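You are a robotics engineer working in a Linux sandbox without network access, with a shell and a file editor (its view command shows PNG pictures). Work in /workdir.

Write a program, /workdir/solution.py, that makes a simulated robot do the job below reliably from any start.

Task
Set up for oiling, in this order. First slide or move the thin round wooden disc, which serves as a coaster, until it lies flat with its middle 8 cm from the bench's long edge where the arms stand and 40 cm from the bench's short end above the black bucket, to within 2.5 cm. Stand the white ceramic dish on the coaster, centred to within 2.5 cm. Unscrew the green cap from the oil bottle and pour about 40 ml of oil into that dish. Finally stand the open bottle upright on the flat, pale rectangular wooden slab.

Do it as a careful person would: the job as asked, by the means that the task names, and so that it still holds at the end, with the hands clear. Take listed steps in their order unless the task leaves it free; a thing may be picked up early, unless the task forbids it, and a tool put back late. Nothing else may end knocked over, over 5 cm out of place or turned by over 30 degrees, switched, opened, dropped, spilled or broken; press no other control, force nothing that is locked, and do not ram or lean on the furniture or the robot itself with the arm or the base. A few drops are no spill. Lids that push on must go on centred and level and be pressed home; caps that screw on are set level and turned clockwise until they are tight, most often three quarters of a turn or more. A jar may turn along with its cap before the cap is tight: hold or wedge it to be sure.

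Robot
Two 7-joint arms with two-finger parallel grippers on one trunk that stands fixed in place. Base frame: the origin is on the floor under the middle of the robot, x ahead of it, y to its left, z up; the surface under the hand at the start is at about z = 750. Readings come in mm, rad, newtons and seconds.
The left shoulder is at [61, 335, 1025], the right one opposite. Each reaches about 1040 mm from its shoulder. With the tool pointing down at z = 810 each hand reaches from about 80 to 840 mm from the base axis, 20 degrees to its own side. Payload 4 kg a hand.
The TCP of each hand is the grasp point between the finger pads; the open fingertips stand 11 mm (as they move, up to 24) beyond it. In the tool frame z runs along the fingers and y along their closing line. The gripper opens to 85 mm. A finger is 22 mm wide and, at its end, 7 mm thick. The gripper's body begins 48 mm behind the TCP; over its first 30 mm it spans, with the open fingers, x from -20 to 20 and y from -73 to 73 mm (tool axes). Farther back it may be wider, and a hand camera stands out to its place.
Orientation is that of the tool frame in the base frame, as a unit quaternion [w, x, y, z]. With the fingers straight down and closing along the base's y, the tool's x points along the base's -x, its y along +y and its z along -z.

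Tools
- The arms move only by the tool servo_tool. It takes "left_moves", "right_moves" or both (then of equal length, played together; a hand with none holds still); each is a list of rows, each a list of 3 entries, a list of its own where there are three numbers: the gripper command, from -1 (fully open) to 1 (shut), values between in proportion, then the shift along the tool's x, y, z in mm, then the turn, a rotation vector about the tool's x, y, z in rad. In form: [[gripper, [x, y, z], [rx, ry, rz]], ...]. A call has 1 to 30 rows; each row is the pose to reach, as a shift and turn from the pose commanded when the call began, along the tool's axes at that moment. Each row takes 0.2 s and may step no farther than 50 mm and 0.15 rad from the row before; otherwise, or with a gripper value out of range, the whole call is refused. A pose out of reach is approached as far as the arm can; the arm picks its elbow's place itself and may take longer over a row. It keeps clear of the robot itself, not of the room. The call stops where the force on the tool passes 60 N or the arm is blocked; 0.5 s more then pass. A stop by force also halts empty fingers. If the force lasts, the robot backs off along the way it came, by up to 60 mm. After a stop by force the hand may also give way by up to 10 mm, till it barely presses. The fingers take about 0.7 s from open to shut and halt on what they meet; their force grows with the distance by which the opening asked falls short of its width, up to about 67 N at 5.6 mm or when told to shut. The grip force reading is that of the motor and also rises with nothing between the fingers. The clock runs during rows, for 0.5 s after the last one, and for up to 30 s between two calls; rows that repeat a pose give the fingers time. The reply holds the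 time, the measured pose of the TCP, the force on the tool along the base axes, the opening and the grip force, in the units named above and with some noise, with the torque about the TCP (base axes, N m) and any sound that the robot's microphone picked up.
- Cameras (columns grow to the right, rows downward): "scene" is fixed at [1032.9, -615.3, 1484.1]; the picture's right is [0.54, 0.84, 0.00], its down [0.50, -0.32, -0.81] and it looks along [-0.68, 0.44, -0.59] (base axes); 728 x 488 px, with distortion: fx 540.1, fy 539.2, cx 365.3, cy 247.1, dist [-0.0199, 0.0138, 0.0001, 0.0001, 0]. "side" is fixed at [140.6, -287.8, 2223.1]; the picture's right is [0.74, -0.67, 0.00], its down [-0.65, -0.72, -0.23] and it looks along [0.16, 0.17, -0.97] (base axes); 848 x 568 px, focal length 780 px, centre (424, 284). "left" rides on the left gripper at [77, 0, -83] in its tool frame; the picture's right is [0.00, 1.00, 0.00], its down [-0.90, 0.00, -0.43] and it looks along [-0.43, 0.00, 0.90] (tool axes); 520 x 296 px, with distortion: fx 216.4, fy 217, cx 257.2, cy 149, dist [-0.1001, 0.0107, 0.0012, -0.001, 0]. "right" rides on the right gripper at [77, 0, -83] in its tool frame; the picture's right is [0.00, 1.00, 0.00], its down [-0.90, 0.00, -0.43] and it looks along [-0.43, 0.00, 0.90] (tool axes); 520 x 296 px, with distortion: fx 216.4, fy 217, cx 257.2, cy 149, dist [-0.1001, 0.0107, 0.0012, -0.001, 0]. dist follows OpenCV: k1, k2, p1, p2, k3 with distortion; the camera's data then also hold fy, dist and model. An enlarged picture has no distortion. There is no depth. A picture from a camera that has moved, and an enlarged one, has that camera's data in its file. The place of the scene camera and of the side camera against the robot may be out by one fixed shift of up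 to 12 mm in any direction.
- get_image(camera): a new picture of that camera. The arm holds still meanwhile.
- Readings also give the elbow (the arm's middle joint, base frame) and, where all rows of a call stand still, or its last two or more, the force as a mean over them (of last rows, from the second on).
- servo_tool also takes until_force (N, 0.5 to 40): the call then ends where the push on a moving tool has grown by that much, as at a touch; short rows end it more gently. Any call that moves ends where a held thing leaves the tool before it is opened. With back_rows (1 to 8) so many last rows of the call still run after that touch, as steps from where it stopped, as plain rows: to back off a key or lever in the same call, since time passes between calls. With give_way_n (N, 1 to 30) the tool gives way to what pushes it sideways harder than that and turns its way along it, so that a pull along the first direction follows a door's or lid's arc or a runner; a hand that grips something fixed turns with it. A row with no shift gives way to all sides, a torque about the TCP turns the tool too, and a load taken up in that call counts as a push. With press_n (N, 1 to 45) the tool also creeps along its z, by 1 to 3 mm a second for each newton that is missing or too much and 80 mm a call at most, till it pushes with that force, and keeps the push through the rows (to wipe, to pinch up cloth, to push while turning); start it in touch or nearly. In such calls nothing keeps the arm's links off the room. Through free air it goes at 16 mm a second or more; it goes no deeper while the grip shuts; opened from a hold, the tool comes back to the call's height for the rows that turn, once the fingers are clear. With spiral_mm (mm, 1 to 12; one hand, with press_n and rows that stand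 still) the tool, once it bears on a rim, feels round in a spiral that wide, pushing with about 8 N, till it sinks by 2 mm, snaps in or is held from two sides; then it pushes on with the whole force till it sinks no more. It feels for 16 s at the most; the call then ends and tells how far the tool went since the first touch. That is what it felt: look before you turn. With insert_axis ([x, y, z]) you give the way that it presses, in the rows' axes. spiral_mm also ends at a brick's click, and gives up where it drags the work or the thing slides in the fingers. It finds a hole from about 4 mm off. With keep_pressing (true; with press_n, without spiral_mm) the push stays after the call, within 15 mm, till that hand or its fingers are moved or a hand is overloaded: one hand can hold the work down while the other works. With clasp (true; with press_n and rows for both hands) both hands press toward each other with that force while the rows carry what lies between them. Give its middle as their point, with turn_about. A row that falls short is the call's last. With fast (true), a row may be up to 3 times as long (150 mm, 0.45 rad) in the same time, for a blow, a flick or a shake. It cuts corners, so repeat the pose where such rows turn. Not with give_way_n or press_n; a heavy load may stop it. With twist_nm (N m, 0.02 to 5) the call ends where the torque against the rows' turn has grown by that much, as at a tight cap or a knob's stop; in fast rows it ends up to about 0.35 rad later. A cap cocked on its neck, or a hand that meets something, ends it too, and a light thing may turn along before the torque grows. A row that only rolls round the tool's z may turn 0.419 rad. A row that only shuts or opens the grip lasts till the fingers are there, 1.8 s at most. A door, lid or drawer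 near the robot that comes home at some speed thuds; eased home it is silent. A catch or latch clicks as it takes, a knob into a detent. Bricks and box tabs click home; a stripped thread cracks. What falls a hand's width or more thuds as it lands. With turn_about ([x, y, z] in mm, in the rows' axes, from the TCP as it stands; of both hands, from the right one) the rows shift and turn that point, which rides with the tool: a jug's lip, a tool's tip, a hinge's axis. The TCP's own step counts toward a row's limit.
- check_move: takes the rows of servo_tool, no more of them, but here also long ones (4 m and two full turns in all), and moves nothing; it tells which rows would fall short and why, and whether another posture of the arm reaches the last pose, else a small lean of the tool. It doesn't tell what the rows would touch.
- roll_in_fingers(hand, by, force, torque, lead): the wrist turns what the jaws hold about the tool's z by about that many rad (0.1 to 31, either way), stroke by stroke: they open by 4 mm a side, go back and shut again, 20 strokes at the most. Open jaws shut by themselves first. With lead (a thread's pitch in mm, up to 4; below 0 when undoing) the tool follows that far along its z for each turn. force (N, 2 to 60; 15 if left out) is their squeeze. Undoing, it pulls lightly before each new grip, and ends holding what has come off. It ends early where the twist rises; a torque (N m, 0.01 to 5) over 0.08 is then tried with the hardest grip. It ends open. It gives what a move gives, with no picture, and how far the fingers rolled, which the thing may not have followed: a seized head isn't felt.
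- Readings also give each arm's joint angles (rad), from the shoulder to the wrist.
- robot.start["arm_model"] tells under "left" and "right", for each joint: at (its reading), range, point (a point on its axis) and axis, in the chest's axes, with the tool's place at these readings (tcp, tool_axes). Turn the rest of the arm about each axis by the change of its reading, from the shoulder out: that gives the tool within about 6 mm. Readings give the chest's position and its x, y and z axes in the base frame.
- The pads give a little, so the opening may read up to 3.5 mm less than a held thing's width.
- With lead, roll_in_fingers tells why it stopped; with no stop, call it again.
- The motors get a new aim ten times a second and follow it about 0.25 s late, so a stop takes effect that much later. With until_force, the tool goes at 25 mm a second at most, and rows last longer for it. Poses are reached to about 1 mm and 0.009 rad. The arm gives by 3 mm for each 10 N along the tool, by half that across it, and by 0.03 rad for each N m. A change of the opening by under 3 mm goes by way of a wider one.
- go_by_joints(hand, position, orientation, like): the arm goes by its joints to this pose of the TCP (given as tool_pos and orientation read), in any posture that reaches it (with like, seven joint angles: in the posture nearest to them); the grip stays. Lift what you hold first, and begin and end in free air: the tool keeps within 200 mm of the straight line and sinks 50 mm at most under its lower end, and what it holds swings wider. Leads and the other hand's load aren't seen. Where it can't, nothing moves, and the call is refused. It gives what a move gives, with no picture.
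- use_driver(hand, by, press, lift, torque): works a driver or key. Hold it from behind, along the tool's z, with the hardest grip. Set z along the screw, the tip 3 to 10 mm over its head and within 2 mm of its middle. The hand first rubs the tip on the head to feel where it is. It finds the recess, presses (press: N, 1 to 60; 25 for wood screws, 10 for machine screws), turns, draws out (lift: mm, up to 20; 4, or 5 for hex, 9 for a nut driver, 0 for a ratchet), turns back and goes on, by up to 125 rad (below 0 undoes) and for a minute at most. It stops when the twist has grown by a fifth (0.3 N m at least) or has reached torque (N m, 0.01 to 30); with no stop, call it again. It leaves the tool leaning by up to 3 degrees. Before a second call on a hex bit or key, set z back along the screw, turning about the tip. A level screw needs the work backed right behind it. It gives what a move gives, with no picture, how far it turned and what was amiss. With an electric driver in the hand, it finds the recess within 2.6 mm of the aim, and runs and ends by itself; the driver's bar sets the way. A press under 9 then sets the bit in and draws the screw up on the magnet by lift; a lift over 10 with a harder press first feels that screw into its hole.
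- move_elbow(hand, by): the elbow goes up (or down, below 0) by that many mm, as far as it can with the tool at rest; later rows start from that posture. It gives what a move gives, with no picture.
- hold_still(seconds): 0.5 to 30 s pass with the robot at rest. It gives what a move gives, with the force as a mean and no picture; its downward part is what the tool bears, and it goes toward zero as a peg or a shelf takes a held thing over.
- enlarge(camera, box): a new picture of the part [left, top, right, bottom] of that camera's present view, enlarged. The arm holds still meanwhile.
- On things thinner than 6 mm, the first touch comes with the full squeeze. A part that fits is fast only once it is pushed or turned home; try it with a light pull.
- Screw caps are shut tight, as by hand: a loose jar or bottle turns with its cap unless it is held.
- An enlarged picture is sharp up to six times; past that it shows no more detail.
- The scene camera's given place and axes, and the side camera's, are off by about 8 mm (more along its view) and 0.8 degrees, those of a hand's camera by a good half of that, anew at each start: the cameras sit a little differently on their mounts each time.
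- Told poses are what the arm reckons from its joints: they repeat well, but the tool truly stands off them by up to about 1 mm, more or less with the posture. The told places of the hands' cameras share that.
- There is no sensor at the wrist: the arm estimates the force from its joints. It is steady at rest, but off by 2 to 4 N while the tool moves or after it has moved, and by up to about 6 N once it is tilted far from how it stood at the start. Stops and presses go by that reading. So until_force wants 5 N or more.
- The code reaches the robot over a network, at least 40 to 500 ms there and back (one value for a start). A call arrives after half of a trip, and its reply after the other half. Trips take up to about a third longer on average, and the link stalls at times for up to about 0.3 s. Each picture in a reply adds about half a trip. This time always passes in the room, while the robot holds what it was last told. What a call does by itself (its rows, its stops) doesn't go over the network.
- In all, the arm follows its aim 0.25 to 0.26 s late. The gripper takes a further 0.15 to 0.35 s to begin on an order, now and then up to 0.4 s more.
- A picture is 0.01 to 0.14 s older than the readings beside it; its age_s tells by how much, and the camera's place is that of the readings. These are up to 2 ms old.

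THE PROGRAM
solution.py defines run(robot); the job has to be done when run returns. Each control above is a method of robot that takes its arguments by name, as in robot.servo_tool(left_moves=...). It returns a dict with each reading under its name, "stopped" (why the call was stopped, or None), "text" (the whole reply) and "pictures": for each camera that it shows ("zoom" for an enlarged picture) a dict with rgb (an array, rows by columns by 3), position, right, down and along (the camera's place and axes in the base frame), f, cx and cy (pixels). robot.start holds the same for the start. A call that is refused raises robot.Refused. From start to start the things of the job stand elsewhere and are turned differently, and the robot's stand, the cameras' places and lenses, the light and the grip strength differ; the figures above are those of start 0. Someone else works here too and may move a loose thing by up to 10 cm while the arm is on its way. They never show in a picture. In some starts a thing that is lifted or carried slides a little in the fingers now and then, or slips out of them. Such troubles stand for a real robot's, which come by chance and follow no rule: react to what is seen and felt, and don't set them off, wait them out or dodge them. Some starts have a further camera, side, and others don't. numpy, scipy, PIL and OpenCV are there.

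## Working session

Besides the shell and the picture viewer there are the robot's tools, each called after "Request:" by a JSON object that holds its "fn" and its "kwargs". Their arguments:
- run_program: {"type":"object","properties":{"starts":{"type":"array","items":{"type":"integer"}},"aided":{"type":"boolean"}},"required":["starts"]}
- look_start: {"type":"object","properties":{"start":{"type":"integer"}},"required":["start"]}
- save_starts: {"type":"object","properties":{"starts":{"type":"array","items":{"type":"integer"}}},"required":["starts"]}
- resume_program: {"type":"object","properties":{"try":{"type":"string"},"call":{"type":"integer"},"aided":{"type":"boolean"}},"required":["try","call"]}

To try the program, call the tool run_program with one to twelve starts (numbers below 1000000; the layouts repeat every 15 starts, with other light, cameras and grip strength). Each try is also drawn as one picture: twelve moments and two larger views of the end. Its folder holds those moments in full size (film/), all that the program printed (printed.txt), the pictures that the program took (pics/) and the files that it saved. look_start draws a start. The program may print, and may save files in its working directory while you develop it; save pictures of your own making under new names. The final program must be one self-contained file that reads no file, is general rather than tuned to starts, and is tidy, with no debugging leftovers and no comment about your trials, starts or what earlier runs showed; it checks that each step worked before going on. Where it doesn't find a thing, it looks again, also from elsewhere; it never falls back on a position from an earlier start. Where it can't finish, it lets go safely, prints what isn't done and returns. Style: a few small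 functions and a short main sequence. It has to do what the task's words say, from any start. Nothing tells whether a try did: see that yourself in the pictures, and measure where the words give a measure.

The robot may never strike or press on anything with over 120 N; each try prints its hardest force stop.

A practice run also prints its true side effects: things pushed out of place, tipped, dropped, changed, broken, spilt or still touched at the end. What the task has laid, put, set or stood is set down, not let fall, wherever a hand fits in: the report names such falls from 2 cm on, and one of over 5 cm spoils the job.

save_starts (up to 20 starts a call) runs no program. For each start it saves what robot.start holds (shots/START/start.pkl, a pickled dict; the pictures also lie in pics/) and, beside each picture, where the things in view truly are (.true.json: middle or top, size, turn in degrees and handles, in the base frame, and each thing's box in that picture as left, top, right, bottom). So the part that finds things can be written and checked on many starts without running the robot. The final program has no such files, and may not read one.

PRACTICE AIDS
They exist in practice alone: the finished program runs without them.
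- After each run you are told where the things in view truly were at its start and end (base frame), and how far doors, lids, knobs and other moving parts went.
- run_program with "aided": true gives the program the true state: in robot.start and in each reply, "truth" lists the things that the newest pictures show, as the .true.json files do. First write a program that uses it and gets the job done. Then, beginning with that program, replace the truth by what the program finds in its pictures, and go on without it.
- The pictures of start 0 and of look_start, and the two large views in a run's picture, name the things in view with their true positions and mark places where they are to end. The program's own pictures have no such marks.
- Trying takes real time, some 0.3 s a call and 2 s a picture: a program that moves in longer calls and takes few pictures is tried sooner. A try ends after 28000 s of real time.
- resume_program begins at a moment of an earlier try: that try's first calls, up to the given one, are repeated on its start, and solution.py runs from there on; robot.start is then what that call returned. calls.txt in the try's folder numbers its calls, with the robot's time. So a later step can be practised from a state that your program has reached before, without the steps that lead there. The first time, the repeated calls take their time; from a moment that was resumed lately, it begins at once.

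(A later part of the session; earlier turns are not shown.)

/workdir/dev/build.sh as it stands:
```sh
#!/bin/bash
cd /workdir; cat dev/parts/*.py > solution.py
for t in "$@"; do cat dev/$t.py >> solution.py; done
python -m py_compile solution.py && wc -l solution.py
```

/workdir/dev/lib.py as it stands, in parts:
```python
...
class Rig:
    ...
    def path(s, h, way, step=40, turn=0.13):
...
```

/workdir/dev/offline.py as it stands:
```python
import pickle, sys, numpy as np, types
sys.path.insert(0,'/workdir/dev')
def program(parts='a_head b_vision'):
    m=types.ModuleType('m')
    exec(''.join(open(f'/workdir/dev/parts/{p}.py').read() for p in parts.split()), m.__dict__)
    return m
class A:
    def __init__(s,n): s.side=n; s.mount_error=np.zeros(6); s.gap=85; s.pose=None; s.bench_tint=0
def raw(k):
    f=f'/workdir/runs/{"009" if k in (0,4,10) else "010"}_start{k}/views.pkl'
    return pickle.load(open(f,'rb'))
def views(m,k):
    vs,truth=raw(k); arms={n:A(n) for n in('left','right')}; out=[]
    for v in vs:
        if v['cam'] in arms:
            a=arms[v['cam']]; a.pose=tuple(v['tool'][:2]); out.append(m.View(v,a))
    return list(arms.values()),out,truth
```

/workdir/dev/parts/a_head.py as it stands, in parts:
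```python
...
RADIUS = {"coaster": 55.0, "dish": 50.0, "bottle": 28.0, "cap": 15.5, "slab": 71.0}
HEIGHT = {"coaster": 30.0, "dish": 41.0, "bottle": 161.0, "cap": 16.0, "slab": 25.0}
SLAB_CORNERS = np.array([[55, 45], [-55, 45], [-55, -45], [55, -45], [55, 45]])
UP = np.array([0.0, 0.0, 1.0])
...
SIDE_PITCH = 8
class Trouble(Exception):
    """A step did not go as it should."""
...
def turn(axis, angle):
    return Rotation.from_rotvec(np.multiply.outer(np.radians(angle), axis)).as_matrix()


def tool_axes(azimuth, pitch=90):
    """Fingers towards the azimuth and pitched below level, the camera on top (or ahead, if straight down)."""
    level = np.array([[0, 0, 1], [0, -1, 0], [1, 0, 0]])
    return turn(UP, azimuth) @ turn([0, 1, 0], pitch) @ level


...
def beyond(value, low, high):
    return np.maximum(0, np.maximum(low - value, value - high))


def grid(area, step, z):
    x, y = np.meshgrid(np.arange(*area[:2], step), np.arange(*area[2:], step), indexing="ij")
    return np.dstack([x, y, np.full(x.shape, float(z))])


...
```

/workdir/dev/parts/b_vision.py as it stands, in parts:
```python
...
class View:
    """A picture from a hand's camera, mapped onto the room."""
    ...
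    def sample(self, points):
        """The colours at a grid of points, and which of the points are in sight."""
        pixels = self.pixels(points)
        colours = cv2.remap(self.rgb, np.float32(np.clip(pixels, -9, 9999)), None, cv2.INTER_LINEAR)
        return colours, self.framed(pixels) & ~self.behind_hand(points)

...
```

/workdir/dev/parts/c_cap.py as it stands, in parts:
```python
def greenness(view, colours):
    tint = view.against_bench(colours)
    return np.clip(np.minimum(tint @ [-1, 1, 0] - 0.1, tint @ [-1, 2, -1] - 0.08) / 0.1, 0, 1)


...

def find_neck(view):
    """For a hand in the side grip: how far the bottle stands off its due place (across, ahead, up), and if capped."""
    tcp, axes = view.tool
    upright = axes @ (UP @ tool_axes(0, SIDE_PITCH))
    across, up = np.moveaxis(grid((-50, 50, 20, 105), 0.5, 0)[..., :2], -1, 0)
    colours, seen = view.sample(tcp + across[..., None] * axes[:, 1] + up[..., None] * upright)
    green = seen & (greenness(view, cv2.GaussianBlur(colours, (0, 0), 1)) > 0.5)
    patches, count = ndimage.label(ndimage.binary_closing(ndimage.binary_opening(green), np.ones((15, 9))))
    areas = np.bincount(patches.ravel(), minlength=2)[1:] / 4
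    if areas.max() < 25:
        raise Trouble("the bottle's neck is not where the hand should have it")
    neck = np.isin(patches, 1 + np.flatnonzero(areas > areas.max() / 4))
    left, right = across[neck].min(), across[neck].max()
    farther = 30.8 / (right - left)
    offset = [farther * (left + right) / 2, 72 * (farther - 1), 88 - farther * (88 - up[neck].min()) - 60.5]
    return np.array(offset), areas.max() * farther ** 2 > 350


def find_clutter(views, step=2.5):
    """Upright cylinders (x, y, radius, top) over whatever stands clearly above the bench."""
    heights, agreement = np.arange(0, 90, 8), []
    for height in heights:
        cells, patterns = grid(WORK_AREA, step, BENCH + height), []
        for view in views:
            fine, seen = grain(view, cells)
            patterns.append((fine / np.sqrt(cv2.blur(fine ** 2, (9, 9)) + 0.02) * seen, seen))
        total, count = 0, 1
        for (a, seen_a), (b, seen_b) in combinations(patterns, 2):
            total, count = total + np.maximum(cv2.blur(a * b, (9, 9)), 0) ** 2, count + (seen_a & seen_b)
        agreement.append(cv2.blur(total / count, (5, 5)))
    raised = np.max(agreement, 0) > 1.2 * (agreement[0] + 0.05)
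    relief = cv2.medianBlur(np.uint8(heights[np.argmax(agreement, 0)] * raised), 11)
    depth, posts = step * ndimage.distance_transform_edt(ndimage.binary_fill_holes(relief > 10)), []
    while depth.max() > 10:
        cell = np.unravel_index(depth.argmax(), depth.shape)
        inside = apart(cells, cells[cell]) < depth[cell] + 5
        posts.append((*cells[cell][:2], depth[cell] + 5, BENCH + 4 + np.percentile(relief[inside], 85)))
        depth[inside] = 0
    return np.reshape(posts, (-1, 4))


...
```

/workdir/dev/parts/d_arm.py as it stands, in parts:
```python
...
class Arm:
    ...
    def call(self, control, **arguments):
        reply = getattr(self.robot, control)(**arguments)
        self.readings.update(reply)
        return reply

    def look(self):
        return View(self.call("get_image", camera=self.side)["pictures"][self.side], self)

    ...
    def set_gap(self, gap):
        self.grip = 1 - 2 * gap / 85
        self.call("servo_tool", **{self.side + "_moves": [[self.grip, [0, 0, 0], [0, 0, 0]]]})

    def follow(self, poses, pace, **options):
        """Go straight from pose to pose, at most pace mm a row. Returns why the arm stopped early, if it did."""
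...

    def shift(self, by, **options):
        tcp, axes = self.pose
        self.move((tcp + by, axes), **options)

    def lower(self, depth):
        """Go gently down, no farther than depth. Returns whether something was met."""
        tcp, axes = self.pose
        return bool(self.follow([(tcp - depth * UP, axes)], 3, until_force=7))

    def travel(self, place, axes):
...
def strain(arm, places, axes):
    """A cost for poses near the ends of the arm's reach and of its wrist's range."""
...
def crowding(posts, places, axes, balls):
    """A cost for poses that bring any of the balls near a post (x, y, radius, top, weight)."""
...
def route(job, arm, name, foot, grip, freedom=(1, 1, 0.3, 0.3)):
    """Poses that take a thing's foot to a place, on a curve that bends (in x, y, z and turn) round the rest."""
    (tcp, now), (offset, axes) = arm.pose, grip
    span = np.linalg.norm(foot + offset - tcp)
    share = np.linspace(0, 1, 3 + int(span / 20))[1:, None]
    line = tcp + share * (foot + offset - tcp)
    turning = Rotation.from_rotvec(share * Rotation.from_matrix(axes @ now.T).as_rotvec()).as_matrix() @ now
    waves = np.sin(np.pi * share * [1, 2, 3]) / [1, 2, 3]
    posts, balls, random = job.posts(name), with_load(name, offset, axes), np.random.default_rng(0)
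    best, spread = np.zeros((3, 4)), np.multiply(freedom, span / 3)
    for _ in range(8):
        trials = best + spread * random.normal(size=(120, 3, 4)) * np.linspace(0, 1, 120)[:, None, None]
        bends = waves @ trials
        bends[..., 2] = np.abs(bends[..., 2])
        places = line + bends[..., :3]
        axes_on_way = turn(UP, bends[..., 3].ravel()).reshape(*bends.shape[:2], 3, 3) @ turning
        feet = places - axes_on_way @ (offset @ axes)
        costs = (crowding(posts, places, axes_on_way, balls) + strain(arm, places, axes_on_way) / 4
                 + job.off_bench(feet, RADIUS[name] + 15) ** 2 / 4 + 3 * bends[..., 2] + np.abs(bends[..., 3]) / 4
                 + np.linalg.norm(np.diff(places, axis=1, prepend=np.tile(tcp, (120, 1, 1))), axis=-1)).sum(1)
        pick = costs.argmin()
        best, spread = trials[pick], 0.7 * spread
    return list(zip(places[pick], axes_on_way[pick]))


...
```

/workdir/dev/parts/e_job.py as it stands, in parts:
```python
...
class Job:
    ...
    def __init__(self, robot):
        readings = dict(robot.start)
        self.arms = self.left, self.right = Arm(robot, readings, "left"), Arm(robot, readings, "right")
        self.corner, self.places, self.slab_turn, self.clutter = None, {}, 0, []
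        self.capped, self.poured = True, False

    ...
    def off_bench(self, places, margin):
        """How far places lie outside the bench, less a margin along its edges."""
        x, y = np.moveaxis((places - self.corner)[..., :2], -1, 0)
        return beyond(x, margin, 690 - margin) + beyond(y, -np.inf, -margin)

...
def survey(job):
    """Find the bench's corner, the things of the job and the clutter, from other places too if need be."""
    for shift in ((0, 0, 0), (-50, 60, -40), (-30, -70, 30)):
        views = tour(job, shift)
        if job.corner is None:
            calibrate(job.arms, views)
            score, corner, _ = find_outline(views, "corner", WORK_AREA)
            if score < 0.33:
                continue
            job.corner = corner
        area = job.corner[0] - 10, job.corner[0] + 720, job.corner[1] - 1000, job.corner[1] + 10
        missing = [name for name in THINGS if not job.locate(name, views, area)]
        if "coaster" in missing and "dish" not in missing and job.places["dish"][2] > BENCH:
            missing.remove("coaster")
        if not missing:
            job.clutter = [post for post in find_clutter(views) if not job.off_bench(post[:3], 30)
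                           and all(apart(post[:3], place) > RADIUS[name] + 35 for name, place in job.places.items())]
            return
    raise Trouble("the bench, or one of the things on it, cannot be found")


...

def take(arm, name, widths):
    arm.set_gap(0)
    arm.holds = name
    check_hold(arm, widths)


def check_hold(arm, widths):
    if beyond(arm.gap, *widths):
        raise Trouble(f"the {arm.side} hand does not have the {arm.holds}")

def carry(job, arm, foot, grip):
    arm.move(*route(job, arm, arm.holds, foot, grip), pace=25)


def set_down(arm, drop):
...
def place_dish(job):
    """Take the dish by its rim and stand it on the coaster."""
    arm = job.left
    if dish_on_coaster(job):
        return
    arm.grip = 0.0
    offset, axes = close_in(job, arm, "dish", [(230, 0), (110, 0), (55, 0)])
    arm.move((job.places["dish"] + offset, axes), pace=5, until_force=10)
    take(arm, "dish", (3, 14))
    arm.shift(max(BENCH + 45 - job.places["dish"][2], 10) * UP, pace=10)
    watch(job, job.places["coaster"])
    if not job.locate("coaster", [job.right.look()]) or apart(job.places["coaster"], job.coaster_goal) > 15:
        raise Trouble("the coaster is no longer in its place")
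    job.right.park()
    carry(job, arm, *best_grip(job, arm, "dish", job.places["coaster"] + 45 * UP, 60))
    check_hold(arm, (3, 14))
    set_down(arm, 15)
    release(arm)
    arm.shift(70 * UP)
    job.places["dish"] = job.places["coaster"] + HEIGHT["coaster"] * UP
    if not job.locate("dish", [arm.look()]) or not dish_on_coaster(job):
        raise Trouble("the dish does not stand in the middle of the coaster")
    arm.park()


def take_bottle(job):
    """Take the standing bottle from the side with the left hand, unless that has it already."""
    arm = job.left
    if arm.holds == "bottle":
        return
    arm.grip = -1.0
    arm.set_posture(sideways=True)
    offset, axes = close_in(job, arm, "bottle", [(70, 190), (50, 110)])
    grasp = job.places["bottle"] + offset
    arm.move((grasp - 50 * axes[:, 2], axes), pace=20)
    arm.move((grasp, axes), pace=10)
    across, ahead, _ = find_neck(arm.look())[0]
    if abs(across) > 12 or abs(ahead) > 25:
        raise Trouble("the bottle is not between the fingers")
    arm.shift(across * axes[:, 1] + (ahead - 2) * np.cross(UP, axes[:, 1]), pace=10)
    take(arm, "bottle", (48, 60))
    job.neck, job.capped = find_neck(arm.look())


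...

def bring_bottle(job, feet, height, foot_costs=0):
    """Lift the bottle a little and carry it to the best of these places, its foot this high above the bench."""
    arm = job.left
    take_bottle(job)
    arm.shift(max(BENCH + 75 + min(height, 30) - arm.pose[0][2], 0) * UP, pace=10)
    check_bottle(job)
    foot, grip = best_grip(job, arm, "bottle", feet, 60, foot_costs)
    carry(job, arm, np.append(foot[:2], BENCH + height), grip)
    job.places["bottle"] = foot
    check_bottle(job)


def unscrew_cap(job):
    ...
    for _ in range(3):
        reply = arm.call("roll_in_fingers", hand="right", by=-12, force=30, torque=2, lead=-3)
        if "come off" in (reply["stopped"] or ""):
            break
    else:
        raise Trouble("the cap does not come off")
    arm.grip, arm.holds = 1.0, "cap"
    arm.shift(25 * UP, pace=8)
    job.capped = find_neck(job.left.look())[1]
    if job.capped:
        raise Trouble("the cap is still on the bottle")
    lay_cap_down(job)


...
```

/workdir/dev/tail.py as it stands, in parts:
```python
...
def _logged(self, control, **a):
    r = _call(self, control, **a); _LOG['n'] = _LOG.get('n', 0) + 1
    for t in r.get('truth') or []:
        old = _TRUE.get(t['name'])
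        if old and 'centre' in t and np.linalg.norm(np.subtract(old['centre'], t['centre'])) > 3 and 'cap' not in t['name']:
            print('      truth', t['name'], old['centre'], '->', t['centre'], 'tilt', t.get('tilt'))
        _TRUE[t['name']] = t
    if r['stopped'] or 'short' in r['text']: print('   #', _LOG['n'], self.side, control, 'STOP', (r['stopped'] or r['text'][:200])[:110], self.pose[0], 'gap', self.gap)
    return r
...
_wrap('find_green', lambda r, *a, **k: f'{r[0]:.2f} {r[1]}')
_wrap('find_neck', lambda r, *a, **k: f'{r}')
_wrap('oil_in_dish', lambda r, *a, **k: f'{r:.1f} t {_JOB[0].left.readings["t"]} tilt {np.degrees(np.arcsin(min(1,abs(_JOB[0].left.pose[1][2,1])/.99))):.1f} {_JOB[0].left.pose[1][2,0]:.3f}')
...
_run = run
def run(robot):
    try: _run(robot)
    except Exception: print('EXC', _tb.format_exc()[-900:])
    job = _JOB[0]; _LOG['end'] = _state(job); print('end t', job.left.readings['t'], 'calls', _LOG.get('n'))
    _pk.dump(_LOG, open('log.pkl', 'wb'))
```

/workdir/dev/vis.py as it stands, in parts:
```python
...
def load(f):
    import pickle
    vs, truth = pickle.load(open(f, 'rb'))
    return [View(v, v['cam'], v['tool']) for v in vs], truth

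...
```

View /workdir/my/m.png

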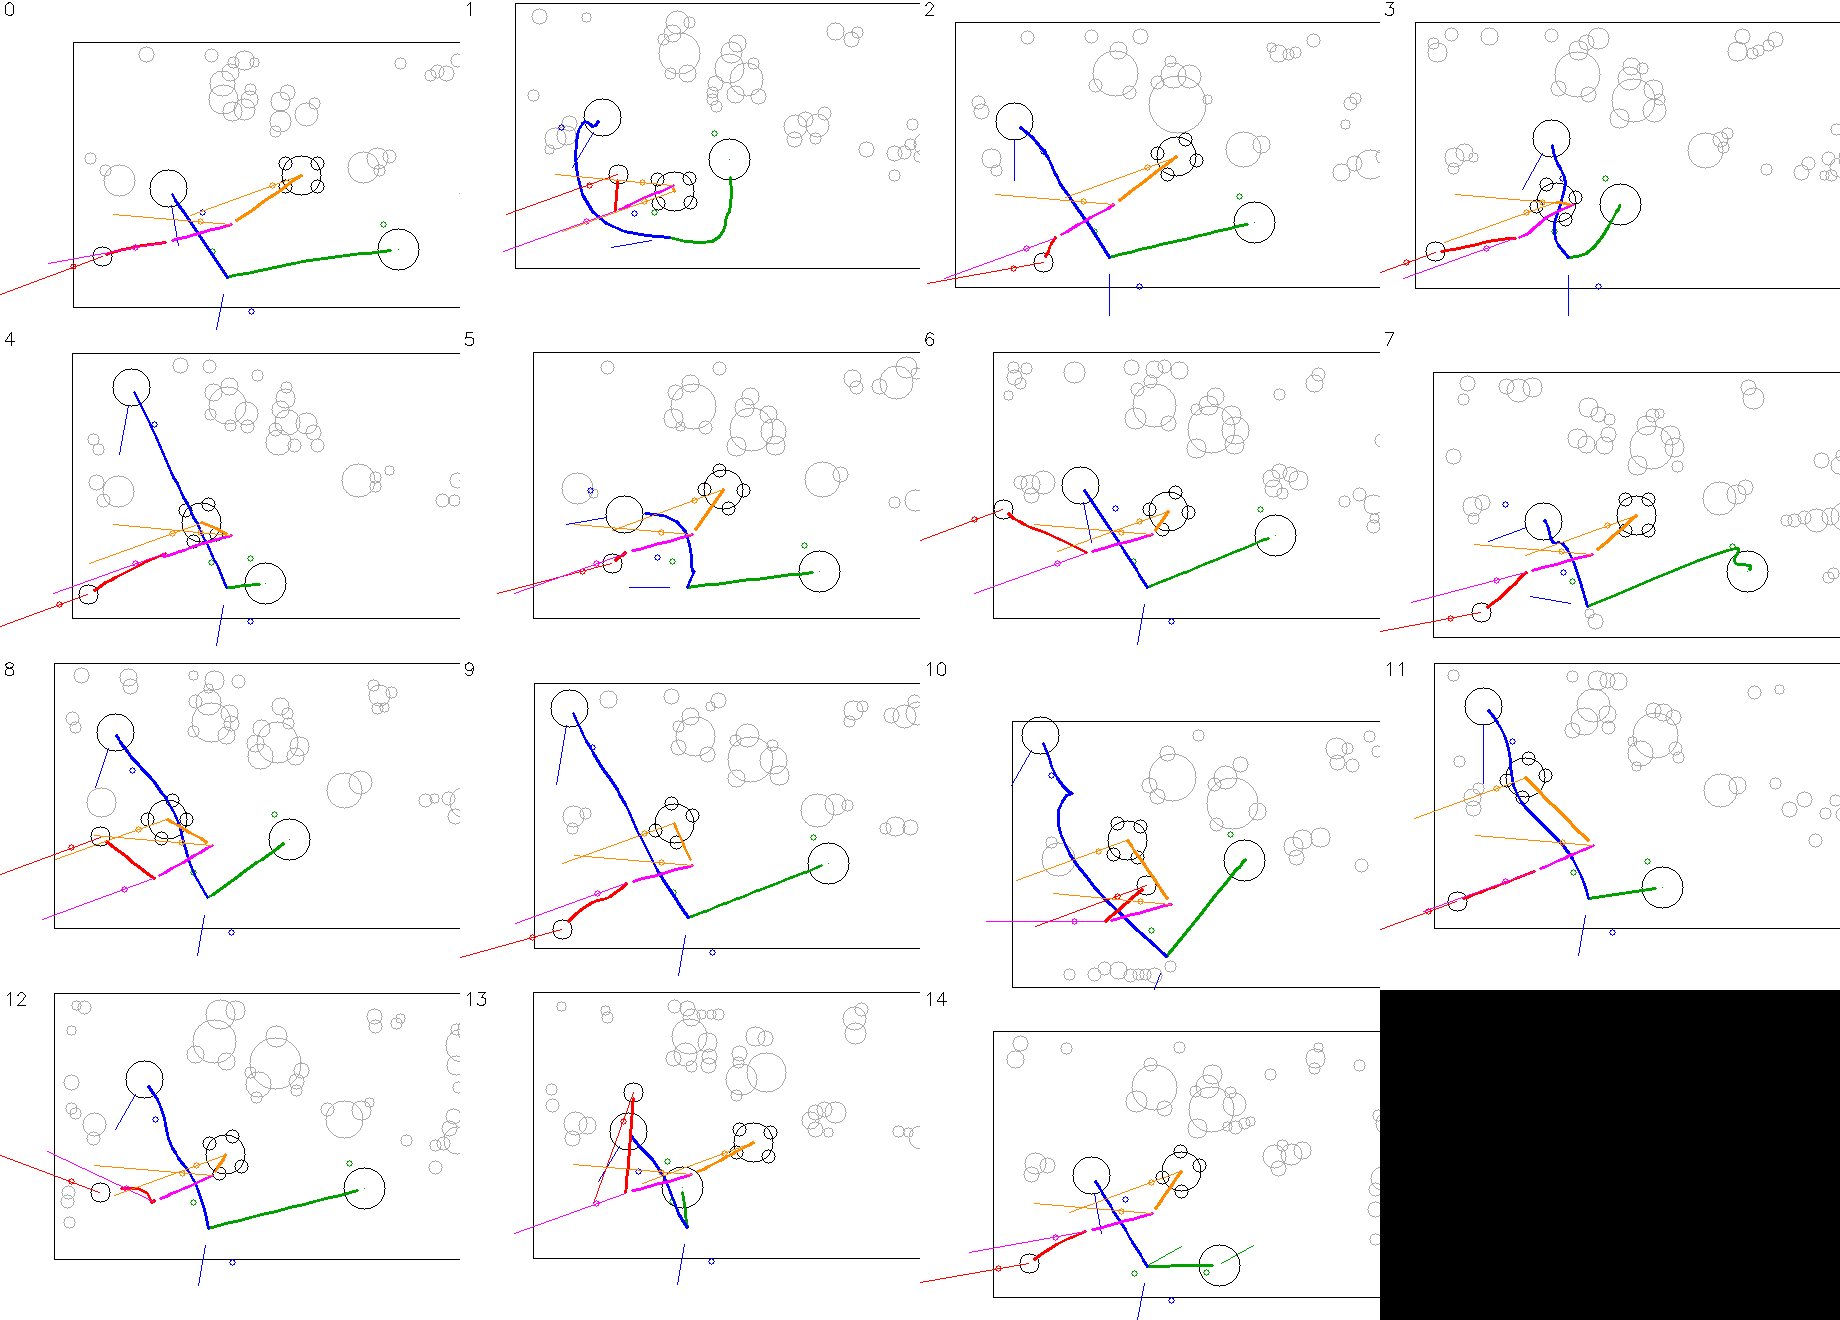

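```bash
cd /workdir; python - <<'E'
s=open('dev/parts/d_arm.py').read()
i=s.index('        costs = (crowding(posts, places, axes_on_way'); j=s.index('        pick = costs.argmin()')
s=s[:i]+'''        steps = np.linalg.norm(np.diff(places, axis=1, prepend=np.tile(tcp, (120, 1, 1))), axis=-1)
        costs = (crowding(posts, places, axes_on_way, balls) + strain(arm, places, axes_on_way) / 4
                 + job.off_bench(feet, RADIUS[name] + 15) ** 2 / 10 + 3 * bends[..., 2] + np.abs(bends[..., 3]) / 4)
        costs = ((costs + 20) * np.hypot(steps, steps ** 2 / 40)).sum(1)
'''+s[j:]
open('dev/parts/d_arm.py','w').write(s)
s=open('dev/parts/e_job.py').read()
s=s.replace("not job.off_bench(post[:3], 30)","not job.off_bench(post[:3], 60)")
open('dev/parts/e_job.py','w').write(s)
E
dev/build.sh tail
```

```text
971 solution.py
```

Request:
{"fn": "run_program", "kwargs": {"starts": [1], "aided": true}}

```text
start 1: the program ran to its end; ended at 174 s after 78 calls; force stops 0; side effects: oil bottle is still touched; oil bottle/cap is still touched; picture: runs/012_start1/film.png
truly, at the start (base frame, mm): thin plinth middle [645.0, -180.0, 765.0], turned 179.0 degrees; carving bench top [710.0, -300.0, 750.0], turned -90.0 degrees; oil dish middle [755.0, 152.0, 771.0], turned 81.0 degrees; oil bottle middle [607.0, 110.0, 829.0], turned -107.0 degrees; square plinth middle [564.0, -35.0, 762.0], turned -87.0 degrees; oil bottle cap middle [607.0, 110.0, 903.0], turned -107.0 degrees; wax cake middle [690.0, 260.0, 759.0], turned -90.0 degrees; paint brush middle [790.0, 330.0, 757.0], turned 0.0 degrees
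truly, at the end (base frame, mm): thin plinth middle [440.0, -18.0, 765.0], turned 179.0 degrees; carving bench top [710.0, -300.0, 750.0], turned -90.0 degrees; oil dish middle [442.0, -23.0, 801.0], turned 41.0 degrees; oil bottle middle [513.0, 115.0, 829.0], turned -108.0 degrees; square plinth middle [564.0, -35.0, 762.0], turned -87.0 degrees; oil bottle cap middle [534.0, 91.0, 936.0], turned -87.0 degrees; wax cake middle [690.0, 260.0, 759.0], turned -90.0 degrees; paint brush middle [790.0, 330.0, 757.0], turned 0.0 degrees; small torso blank middle [911.0, -38.0, 778.0], turned 74.0 degrees
4 -31.7 750. ] 0
   # 51 find_outline dish 0.56 [443.2 -23.6 780. ] 0
     locate dish found [ 1.2 -0.6]
== unscrew the cap # 52 t 105.4
   # 54 best_grip bottle [606.3 108.3 750. ] az -70 z -0.14 cam -70
   # 56 find_green 0.76 [607.2 106.6 900. ]
     locate bottle found [ 0.2 -3.4]
   # 58 find_green 0.78 [605.8 106.3 900. ]
     locate bottle found [-1.2 -3.7]
   # 61 find_neck (array([ 0. , -0.5, -3.8]), np.True_)
   # 64 find_neck (array([ 2.1,  1.9, -2.8]), np.True_)
      truth oil bottle [605.0, 109.0, 829.0] -> [605.0, 109.0, 853.0] tilt 0
   # 66 find_neck (array([ 1.5,  1.9, -2.3]), np.True_)
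   # 66 best_grip bottle [512.7 116.2 750. ] az -70 z -0.14 cam -70
   # 66 route [589 112 849] [573 113 850] [558 114 850] [543 116 850] [527 117 850] [512 118 850]
      truth oil bottle [605.0, 108.0, 853.0] -> [513.0, 116.0, 854.0] tilt 0
   # 68 find_neck (array([ 2.1,  4.5, -4.4]), np.True_)
      truth oil bottle [513.0, 116.0, 854.0] -> [513.0, 116.0, 829.0] tilt 0
   # 69 left servo_tool STOP stopped in row 11 (left hand): the force on the tool changed by as much as was asked; the commanded pose now l [512.2 117.3 825.5] gap 54.9
   # 71 find_green 0.73 [512.4 113.  900. ]
     locate bottle found [-0.6 -3. ]
   # 74 right roll_in_fingers STOP it has come off its thread and is still held [512.5 115.5 928.3] gap 28.7
   # 76 find_neck (array([ 3. , 13.3, -7.4]), np.False_)
   # 77 right servo_tool STOP t: 173.8
left_tool_pos: [512.2, 117.0, 825.5]
left_orientation: [0.377, 0.619, -0.432, 0.537]
left_wrist_force [533.9  91.9 952.2] gap 28.7
EXC [:2], tcp[2]), axes), (spot + 15 * UP, axes), pace=25)
    ~~~~~~~~^^^^^^^^^^^^^^^^^^^^^^^^^^^^^^^^^^^^^^^^^^^^^^^^^^^^^^^^^^^^^^^^^^^^^^
  File "solution.py", line 390, in move
    stopped = self.follow(poses, pace, **options)
  File "solution.py", line 384, in follow
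    stopped = self.call("servo_tool", **{self.side + "_moves": rows}, **options)["stopped"]
              ~~~~~~~~~^^^^^^^^^^^^^^^^^^^^^^^^^^^^^^^^^^^^^^^^^^^^^^^^^^^^^^^^^
  File "solution.py", line 924, in _logged
    r = _call(self, control, **a); _LOG['n'] = _LOG.get('n', 0) + 1
  File "solution.py", line 358, in call
    reply = getattr(self.robot, control)(**arguments)
           ~~~~~~~~~~~~^^
Refused: row 1 steps farther than a row can; nothing moved

end t 173.8 calls 77
```

```bash
cd /workdir; cat runs/012_start1/printed.txt | cut -c1-220 | head -60; python - <<'E'
import pickle
L=pickle.load(open('/workdir/runs/012_start1/log.pkl','rb')); print([(v['n'],v['side']) for v in L['views']])
E
tail -5 runs/012_start1/calls.txt
```

```text
   # 21 find_outline corner 0.53 [362.7 376.2 750. ] 0
   # 21 find_outline coaster 0.56 [ 645.  -180.9  750. ] 0
     locate coaster found [-0.  -0.9]
   # 21 find_outline dish 0.63 [755.7 149.5 750. ] 0
   # 21 find_outline dish 0.59 [ 827.3 -601.9  780. ] 0
     locate dish found [ 0.7 -2.5]
   # 21 find_outline slab 0.60 [563.  -36.4 750. ] 93
     locate slab found [-1.  -1.4]
   # 21 find_green 0.76 [606.3 108.3 900. ]
     locate bottle found [-0.7 -1.7]
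== slide the coaster to its place # 21 t 35.7
   # 21 best_grip coaster [ 645.  -180.9  750. ] az 30 z -1.00 cam 30
   # 23 find_outline coaster 0.70 [ 646.  -181.3  750. ] 0
     locate coaster found [ 1.  -1.3]
   # 25 find_outline coaster 0.68 [ 645.6 -181.6  750. ] 0
     locate coaster found [ 0.6 -1.6]
   # 27 right servo_tool STOP stopped in row 8 (right hand): the force on the tool changed by as much as was asked; the commanded pose now l [ 646.1 -182.   801.8] gap 30.4
   # 27 route [ 593 -188  802] [ 501 -179  802] [ 446 -134  802] [426 -75 802] [427 -36 803] [434 -23 803] [440 -23 803]
      truth thin plinth [645.0, -180.0, 765.0] -> [430.0, -76.0, 765.0] tilt 0
      truth thin plinth [430.0, -76.0, 765.0] -> [440.0, -18.0, 765.0] tilt 0
   # 31 find_outline coaster 0.70 [440.5 -20.  750. ] 0
     locate coaster found [ 0.5 -2. ]
== stand the dish on the coaster # 32 t 67.7
   # 32 best_grip dish [755.7 149.5 750. ] az -40 z -0.94 cam 50
   # 34 find_outline dish 0.70 [754.  150.2 750. ] 0
   # 34 find_outline dish 0.38 [748.2 170.5 780. ] 0
     locate dish found [-1.  -1.8]
   # 36 find_outline dish 0.71 [753.6 151.3 750. ] 0
   # 36 find_outline dish 0.21 [740.2 176.5 780. ] 0
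     locate dish found [-1.4 -0.7]
   # 38 find_outline dish 0.76 [754.4 151.1 750. ] 0
   # 38 find_outline dish 0.21 [867.7 211.5 780. ] 0
     locate dish found [-0.6 -0.9]
      truth oil dish [755.0, 152.0, 771.0] -> [755.0, 152.0, 816.0] tilt 1
   # 43 find_outline coaster 0.60 [440.7 -21.6 750. ] 0
     locate coaster found [ 0.7 -3.6]
   # 44 best_grip dish [440.7 -21.6 795. ] az -80 z -0.94 cam 10
   # 44 route [693 207 833] [602 254 833] [506 223 833] [454 135 834] [452  54 835] [449  22 834]
      truth oil dish [755.0, 152.0, 816.0] -> [463.0, 59.0, 817.0] tilt 1
      truth oil dish [463.0, 59.0, 817.0] -> [441.0, -22.0, 817.0] tilt 1
      truth oil dish [441.0, -22.0, 817.0] -> [442.0, -22.0, 801.0] tilt 1
   # 47 left servo_tool STOP stopped in row 8 (left hand): the force on the tool changed by as much as was asked; the commanded pose now li [433.6  23.7 817.7] gap 5.6
   # 51 find_outline dish 0.44 [436.4 -31.7 750. ] 0
   # 51 find_outline dish 0.56 [443.2 -23.6 780. ] 0
     locate dish found [ 1.2 -0.6]
== unscrew the cap # 52 t 105.4
   # 54 best_grip bottle [606.3 108.3 750. ] az -70 z -0.14 cam -70
   # 56 find_green 0.76 [607.2 106.6 900. ]
     locate bottle found [ 0.2 -3.4]
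   # 58 find_green 0.78 [605.8 106.3 900. ]
     locate bottle found [-1.2 -3.7]
   # 61 find_neck (array([ 0. , -0.5, -3.8]), np.True_)
   # 64 find_neck (array([ 2.1,  1.9, -2.8]), np.True_)
      truth oil bottle [605.0, 109.0, 829.0] -> [605.0, 109.0, 853.0] tilt 0
   # 66 find_neck (array([ 1.5,  1.9, -2.3]), np.True_)
   # 66 best_grip bottle [512.7 116.2 750. ] az -70 z -0.14 cam -70
   # 66 route [589 112 849] [573 113 850] [558 114 850] [543 116 850] [527 117 850] [512 118 850]
      truth oil bottle [605.0, 108.0, 853.0] -> [513.0, 116.0, 854.0] tilt 0
   # 68 find_neck (array([ 2.1,  4.5, -4.4]), np.True_)
      truth oil bottle [513.0, 116.0, 854.0] -> [513.0, 116.0, 829.0] tilt 0
[(1, 'left'), (2, 'right'), (7, 'left'), (9, 'left'), (11, 'left'), (13, 'left'), (15, 'right'), (17, 'right'), (19, 'right'), (21, 'right'), (23, 'right'), (25, 'right'), (31, 'right'), (34, 'left'), (36, 'left'), (38, 'left'), (43, 'right'), (51, 'left'), (56, 'left'), (58, 'left'), (61, 'left'), (64, 'left'), (66, 'left'), (68, 'left'), (71, 'right'), (76, 'left')]
73 142.6 s servo_tool
74 169.2 s roll_in_fingers
75 170.6 s servo_tool
76 170.7 s get_image
77 173.8 s servo_tool
```

View /workdir/runs/012_start1/film.png

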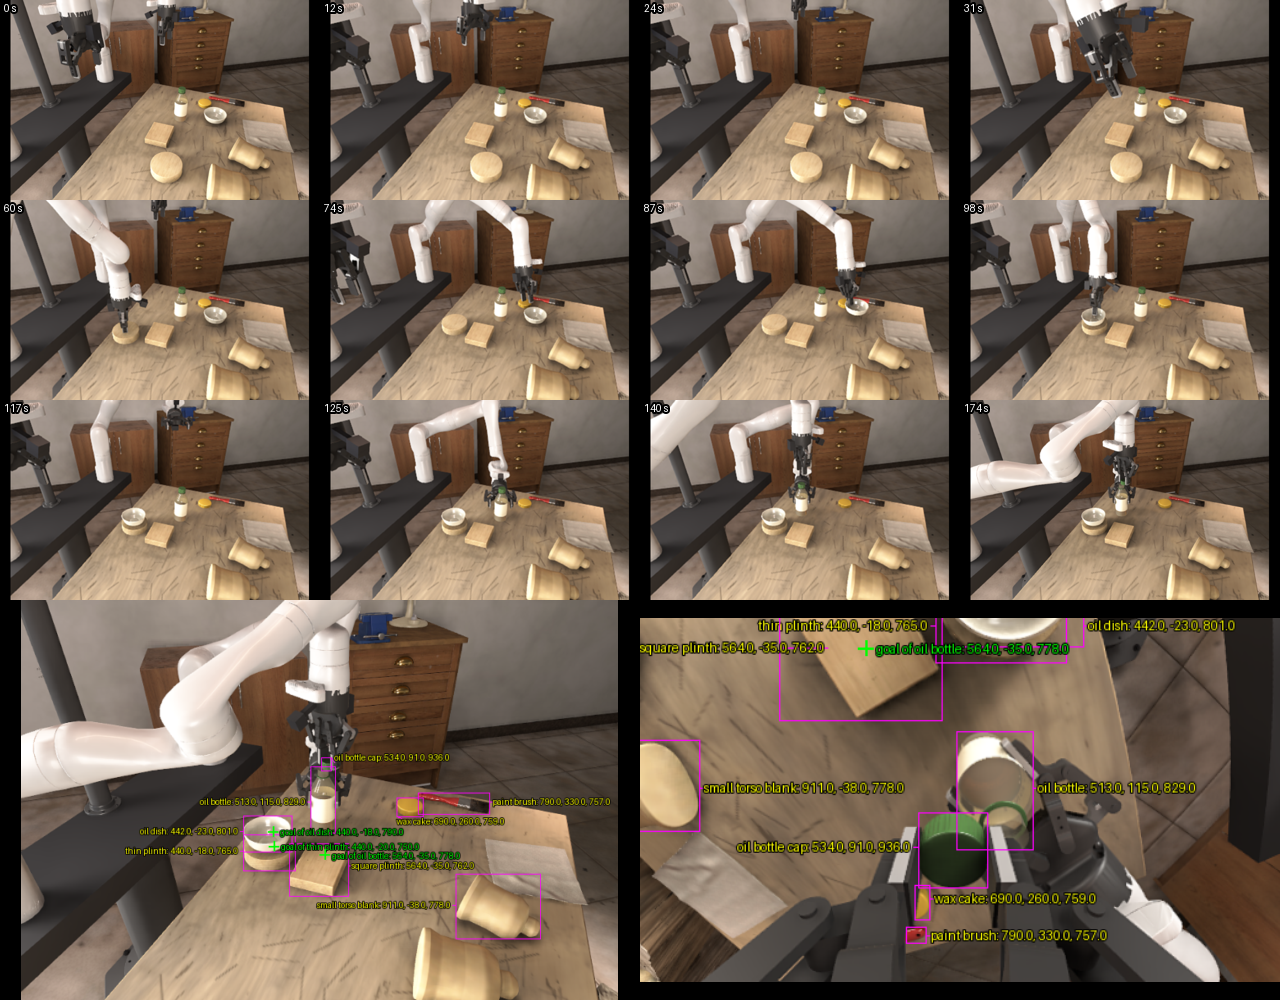

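```bash
cd /workdir; ls -ld --time-style=full-iso runs/010* runs/011* runs/012* runs/009* | awk '{print $7,$9}' | sort; cat >> dev/offline.py <<'E'
def logged(m,run):
    L=pickle.load(open(f'/workdir/runs/{run}/log.pkl','rb')); arms={}
    for st in L['end'][1]:
        a=A(st['side']); a.mount_error=st['mount_error']; a.bench_colour=st['bench_colour']; arms[a.side]=a
    out={}
    for v in L['views']:
        a=arms[v['side']]; a.pose=v['tool']; a.gap=v['gap']; w=m.View(v,a); w.truth=v['truth']; w.holds=v['holds']; w.zoomed='dist' not in v; out[v['n']]=w
    return out,L
E
cat > /tmp/t7.py <<'E'
import sys; sys.path.insert(0,'/workdir/dev')
from offline import *
import cv2
m=program('a_head b_vision c_cap'); V,L=logged(m,'012_start1'); T=[]
for n in (61,64,66,68,76):
    v=V[n]; c=v.rgb[:150,180:340]; g=m.greenness(v,cv2.GaussianBlur(c,(0,0),0.7))
    T.append(np.vstack([np.clip(c*1.5,0,255),np.dstack([g]*3)*255]))
cv2.imwrite('/workdir/my/m.png',cv2.resize(np.uint8(np.hstack(T)[...,::-1]),None,fx=2,fy=2))
print(V[76].rgb[88:104:2,255])
E
python /tmp/t7.py
```

```text
16:24:27.923131824 runs/009_start10
16:24:27.983131826 runs/009_start4
16:24:32.231131981 runs/009_start0
16:29:00.567141788 runs/010_start8
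16:29:03.607141900 runs/010_start13
16:29:06.567142008 runs/010_start14
16:29:08.843142091 runs/010_start7
16:29:47.091143489 runs/010_start1
16:29:47.371143499 runs/010_start5
16:29:50.931143629 runs/010_start12
16:29:52.811143698 runs/010_start11
16:30:31.887145126 runs/010_start2
16:30:33.187145174 runs/010_start3
16:30:33.671145191 runs/010_start6
16:30:34.867145235 runs/010_start9
17:14:04.439240613 runs/011_start0
17:46:33.987311867 runs/012_start1
[[ 56.  48.  31.]
 [129. 108.  74.]
 [162. 132.  89.]
 [166. 135.  88.]
 [169. 139.  90.]
 [167. 136.  87.]
 [171. 136.  89.]
 [174. 141.  92.]]
```

View /workdir/my/m.png

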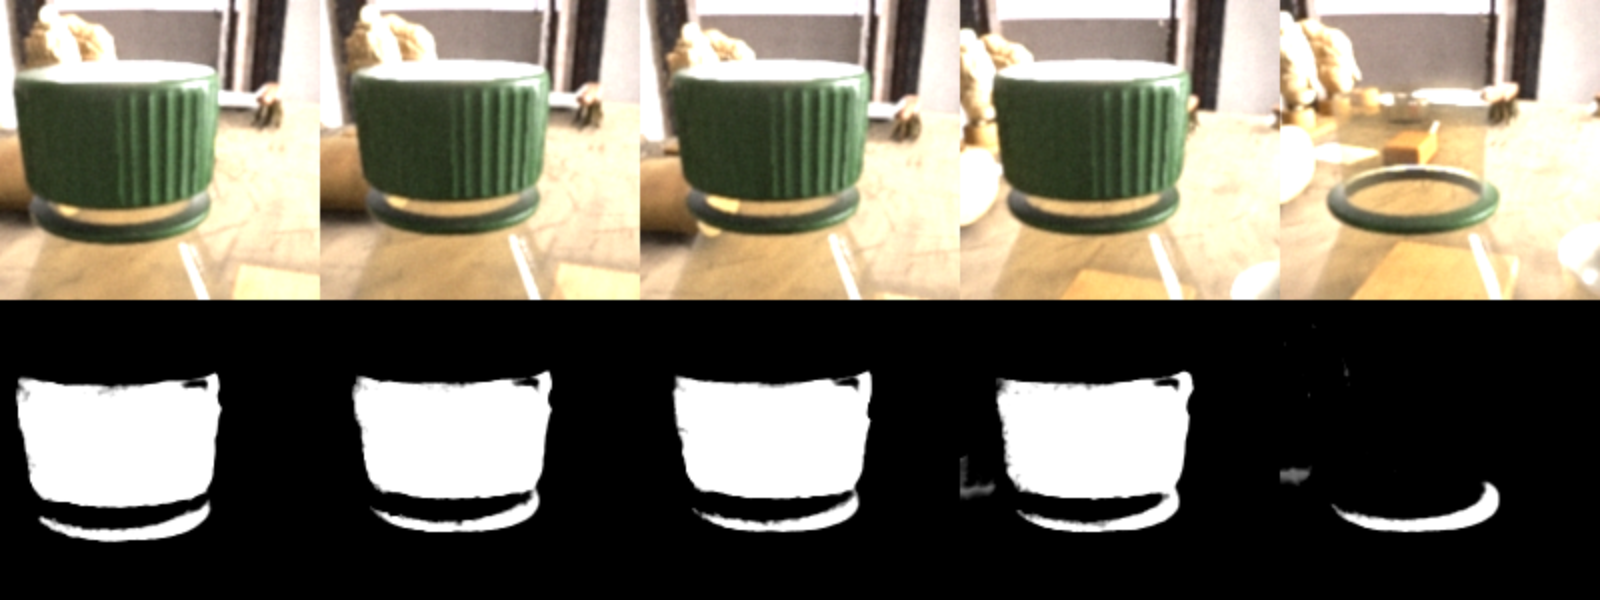

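```bash
cd /workdir; python - <<'E'
s=open('dev/parts/c_cap.py').read()
i=s.index('def find_neck'); j=s.index('def find_clutter')
s=s[:i]+'''def find_neck(view):
    """For a hand in the side grip: how far across and up the bottle's green ring shows, and if the cap is on."""
    tcp, axes = view.tool
    upright = axes @ (UP @ tool_axes(0, SIDE_PITCH))
    across, up = np.moveaxis(grid((-32, 32, 20, 105), 0.5, 0)[..., :2], -1, 0)
    colours, seen = view.sample(tcp + across[..., None] * axes[:, 1] + up[..., None] * upright)
    green = seen & (greenness(view, cv2.GaussianBlur(colours, (0, 0), 1)) > 0.5)
    patches = ndimage.label(ndimage.binary_closing(ndimage.binary_opening(green), np.ones((9, 17))))[0]
    areas = np.bincount(patches.ravel(), minlength=2)[1:] / 4
    if areas.max() < 15:
        raise Trouble("the bottle's neck is not where the hand should have it")
    neck = patches == 1 + areas.argmax()
    return across[neck].mean(), up[neck].min() - 59, areas.max() > 330


'''+s[j:]
open('dev/parts/c_cap.py','w').write(s)

s=open('dev/parts/d_arm.py').read()
i=s.index('''            stopped = self.call("servo_tool", **{self.side + "_moves": rows}'''); j=s.index('    def shift(')
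s=s[:i]+'''            stopped = self.call("servo_tool", **{self.side + "_moves": rows}, **options)["stopped"]
            (tcp, axes), (place, wanted) = self.pose, stations[first + len(rows) - 1]
            if stopped or np.linalg.norm(tcp - place) > 10 or np.abs(axes - wanted).max() > 0.05:
                return stopped or "it fell short"
        return None

    def move(self, *poses, pace=35, **options):
        stopped = self.follow(poses, pace, **options)
        if stopped:
            raise Trouble(f"the {self.side} hand did not get to its place: {stopped}")

'''+s[j:]
s=s.replace('''        return bool(self.follow([(tcp - depth * UP, axes)], 3, until_force=7))
''','''        return "force" in (self.follow([(tcp - depth * UP, axes)], 3, until_force=7) or "")

    def unwind(self):
        """Roll the hand to the middle of its wrist's range."""
        tcp, axes = self.pose
        roll = -np.sign(self.shoulder[1]) * np.degrees(self.readings[self.side + "_joint angles"][6])
        self.move(*[(tcp, axes @ turn(UP, share * roll)) for share in (0.5, 1)])
''')
open('dev/parts/d_arm.py','w').write(s)

s=open('dev/parts/e_job.py').read()
i=s.index('    across, ahead, _ = find_neck'); j=s.index('def bring_bottle')
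s=s[:i]+'''    if np.abs(find_neck(arm.look())[:2]).max() > 11:
        raise Trouble("the bottle is not between the fingers")
    take(arm, "bottle")
    _, job.ring_height, job.capped = find_neck(arm.look())


def check_bottle(job):
    """Make sure that the bottle still sits in the fingers as it was taken."""
    check_hold(job.left)
    if abs(find_neck(job.left.look())[1] - job.ring_height) > 4:
        raise Trouble("the bottle has slid in the fingers")


'''+s[j:]
s=s.replace('''def take(arm, name, widths):
    arm.set_gap(0)
    arm.holds = name
    check_hold(arm, widths)


def check_hold(arm, widths):
    if beyond(arm.gap, *widths):
''','''def take(arm, name):
    arm.set_gap(0)
    arm.holds = name
    check_hold(arm)


def check_hold(arm):
    if beyond(arm.gap, *HELD_GAP[arm.holds]):
''').replace('take(arm, "dish", (3, 14))','take(arm, "dish")').replace('    check_hold(arm, (3, 14))\n','')
s=s.replace('''    arm.move(*route(job, arm, arm.holds, foot, grip), pace=25)
''','''    arm.move(*route(job, arm, arm.holds, foot, grip), pace=25)
    check_hold(arm)
''')
s=s.replace("find_neck(job.left.look())[1]\n    if job.capped","find_neck(job.left.look())[2]\n    if job.capped")
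s=s.replace('''        raise Trouble("the cap is still on the bottle")
''','''        raise Trouble("the cap is still on the bottle")
    arm.unwind()
''')
s=s.replace("self.capped, self.poured = True, False","self.capped, self.ring_height, self.poured = True, 0, False")
open('dev/parts/e_job.py','w').write(s)
s=open('dev/parts/a_head.py').read()
s=s.replace('SLAB_CORNERS =','HELD_GAP = {"dish": (3, 14), "bottle": (48, 60), "cap": (24, 34)}\nSLAB_CORNERS =')
open('dev/parts/a_head.py','w').write(s)
s=open('dev/tail.py').read()
s=s.replace("(r['stopped'] or r['text'][:200])[:110]","(r['stopped'] or [l for l in r['text'].split('\\n') if 'short' in l][0])[:160]")
s=s.replace("lambda r, *a, **k: f'{r}')","lambda r, *a, **k: f'{r[0]:.1f} {r[1]:.1f} {r[2]}')")
s=s.replace("print('end t', job.left.readings['t'], 'calls', _LOG.get('n'))","print('end t', job.left.readings['t'], 'calls', _LOG.get('n')); _sys.stdout = _out; open('log.txt', 'w').write(_buf.getvalue()); print(''.join(l for l in _buf.getvalue().splitlines(True) if l.startswith(('EXC', 'Trouble', 'Not done', 'end t', '!'))))")
s=s.replace("    try: _run(robot)\n","    import sys as _sys, io\n    _out = _sys.stdout; _sys.stdout = _buf = io.StringIO()\n    try: _run(robot)\n")
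s=s.replace("except Exception: print('EXC', _tb.format_exc()[-900:])","except Exception as e: print('EXC', repr(e)); print(_tb.format_exc()[-1500:])")
open('dev/tail.py','w').write(s)
E
dev/build.sh tail
```

```text
976 solution.py
```

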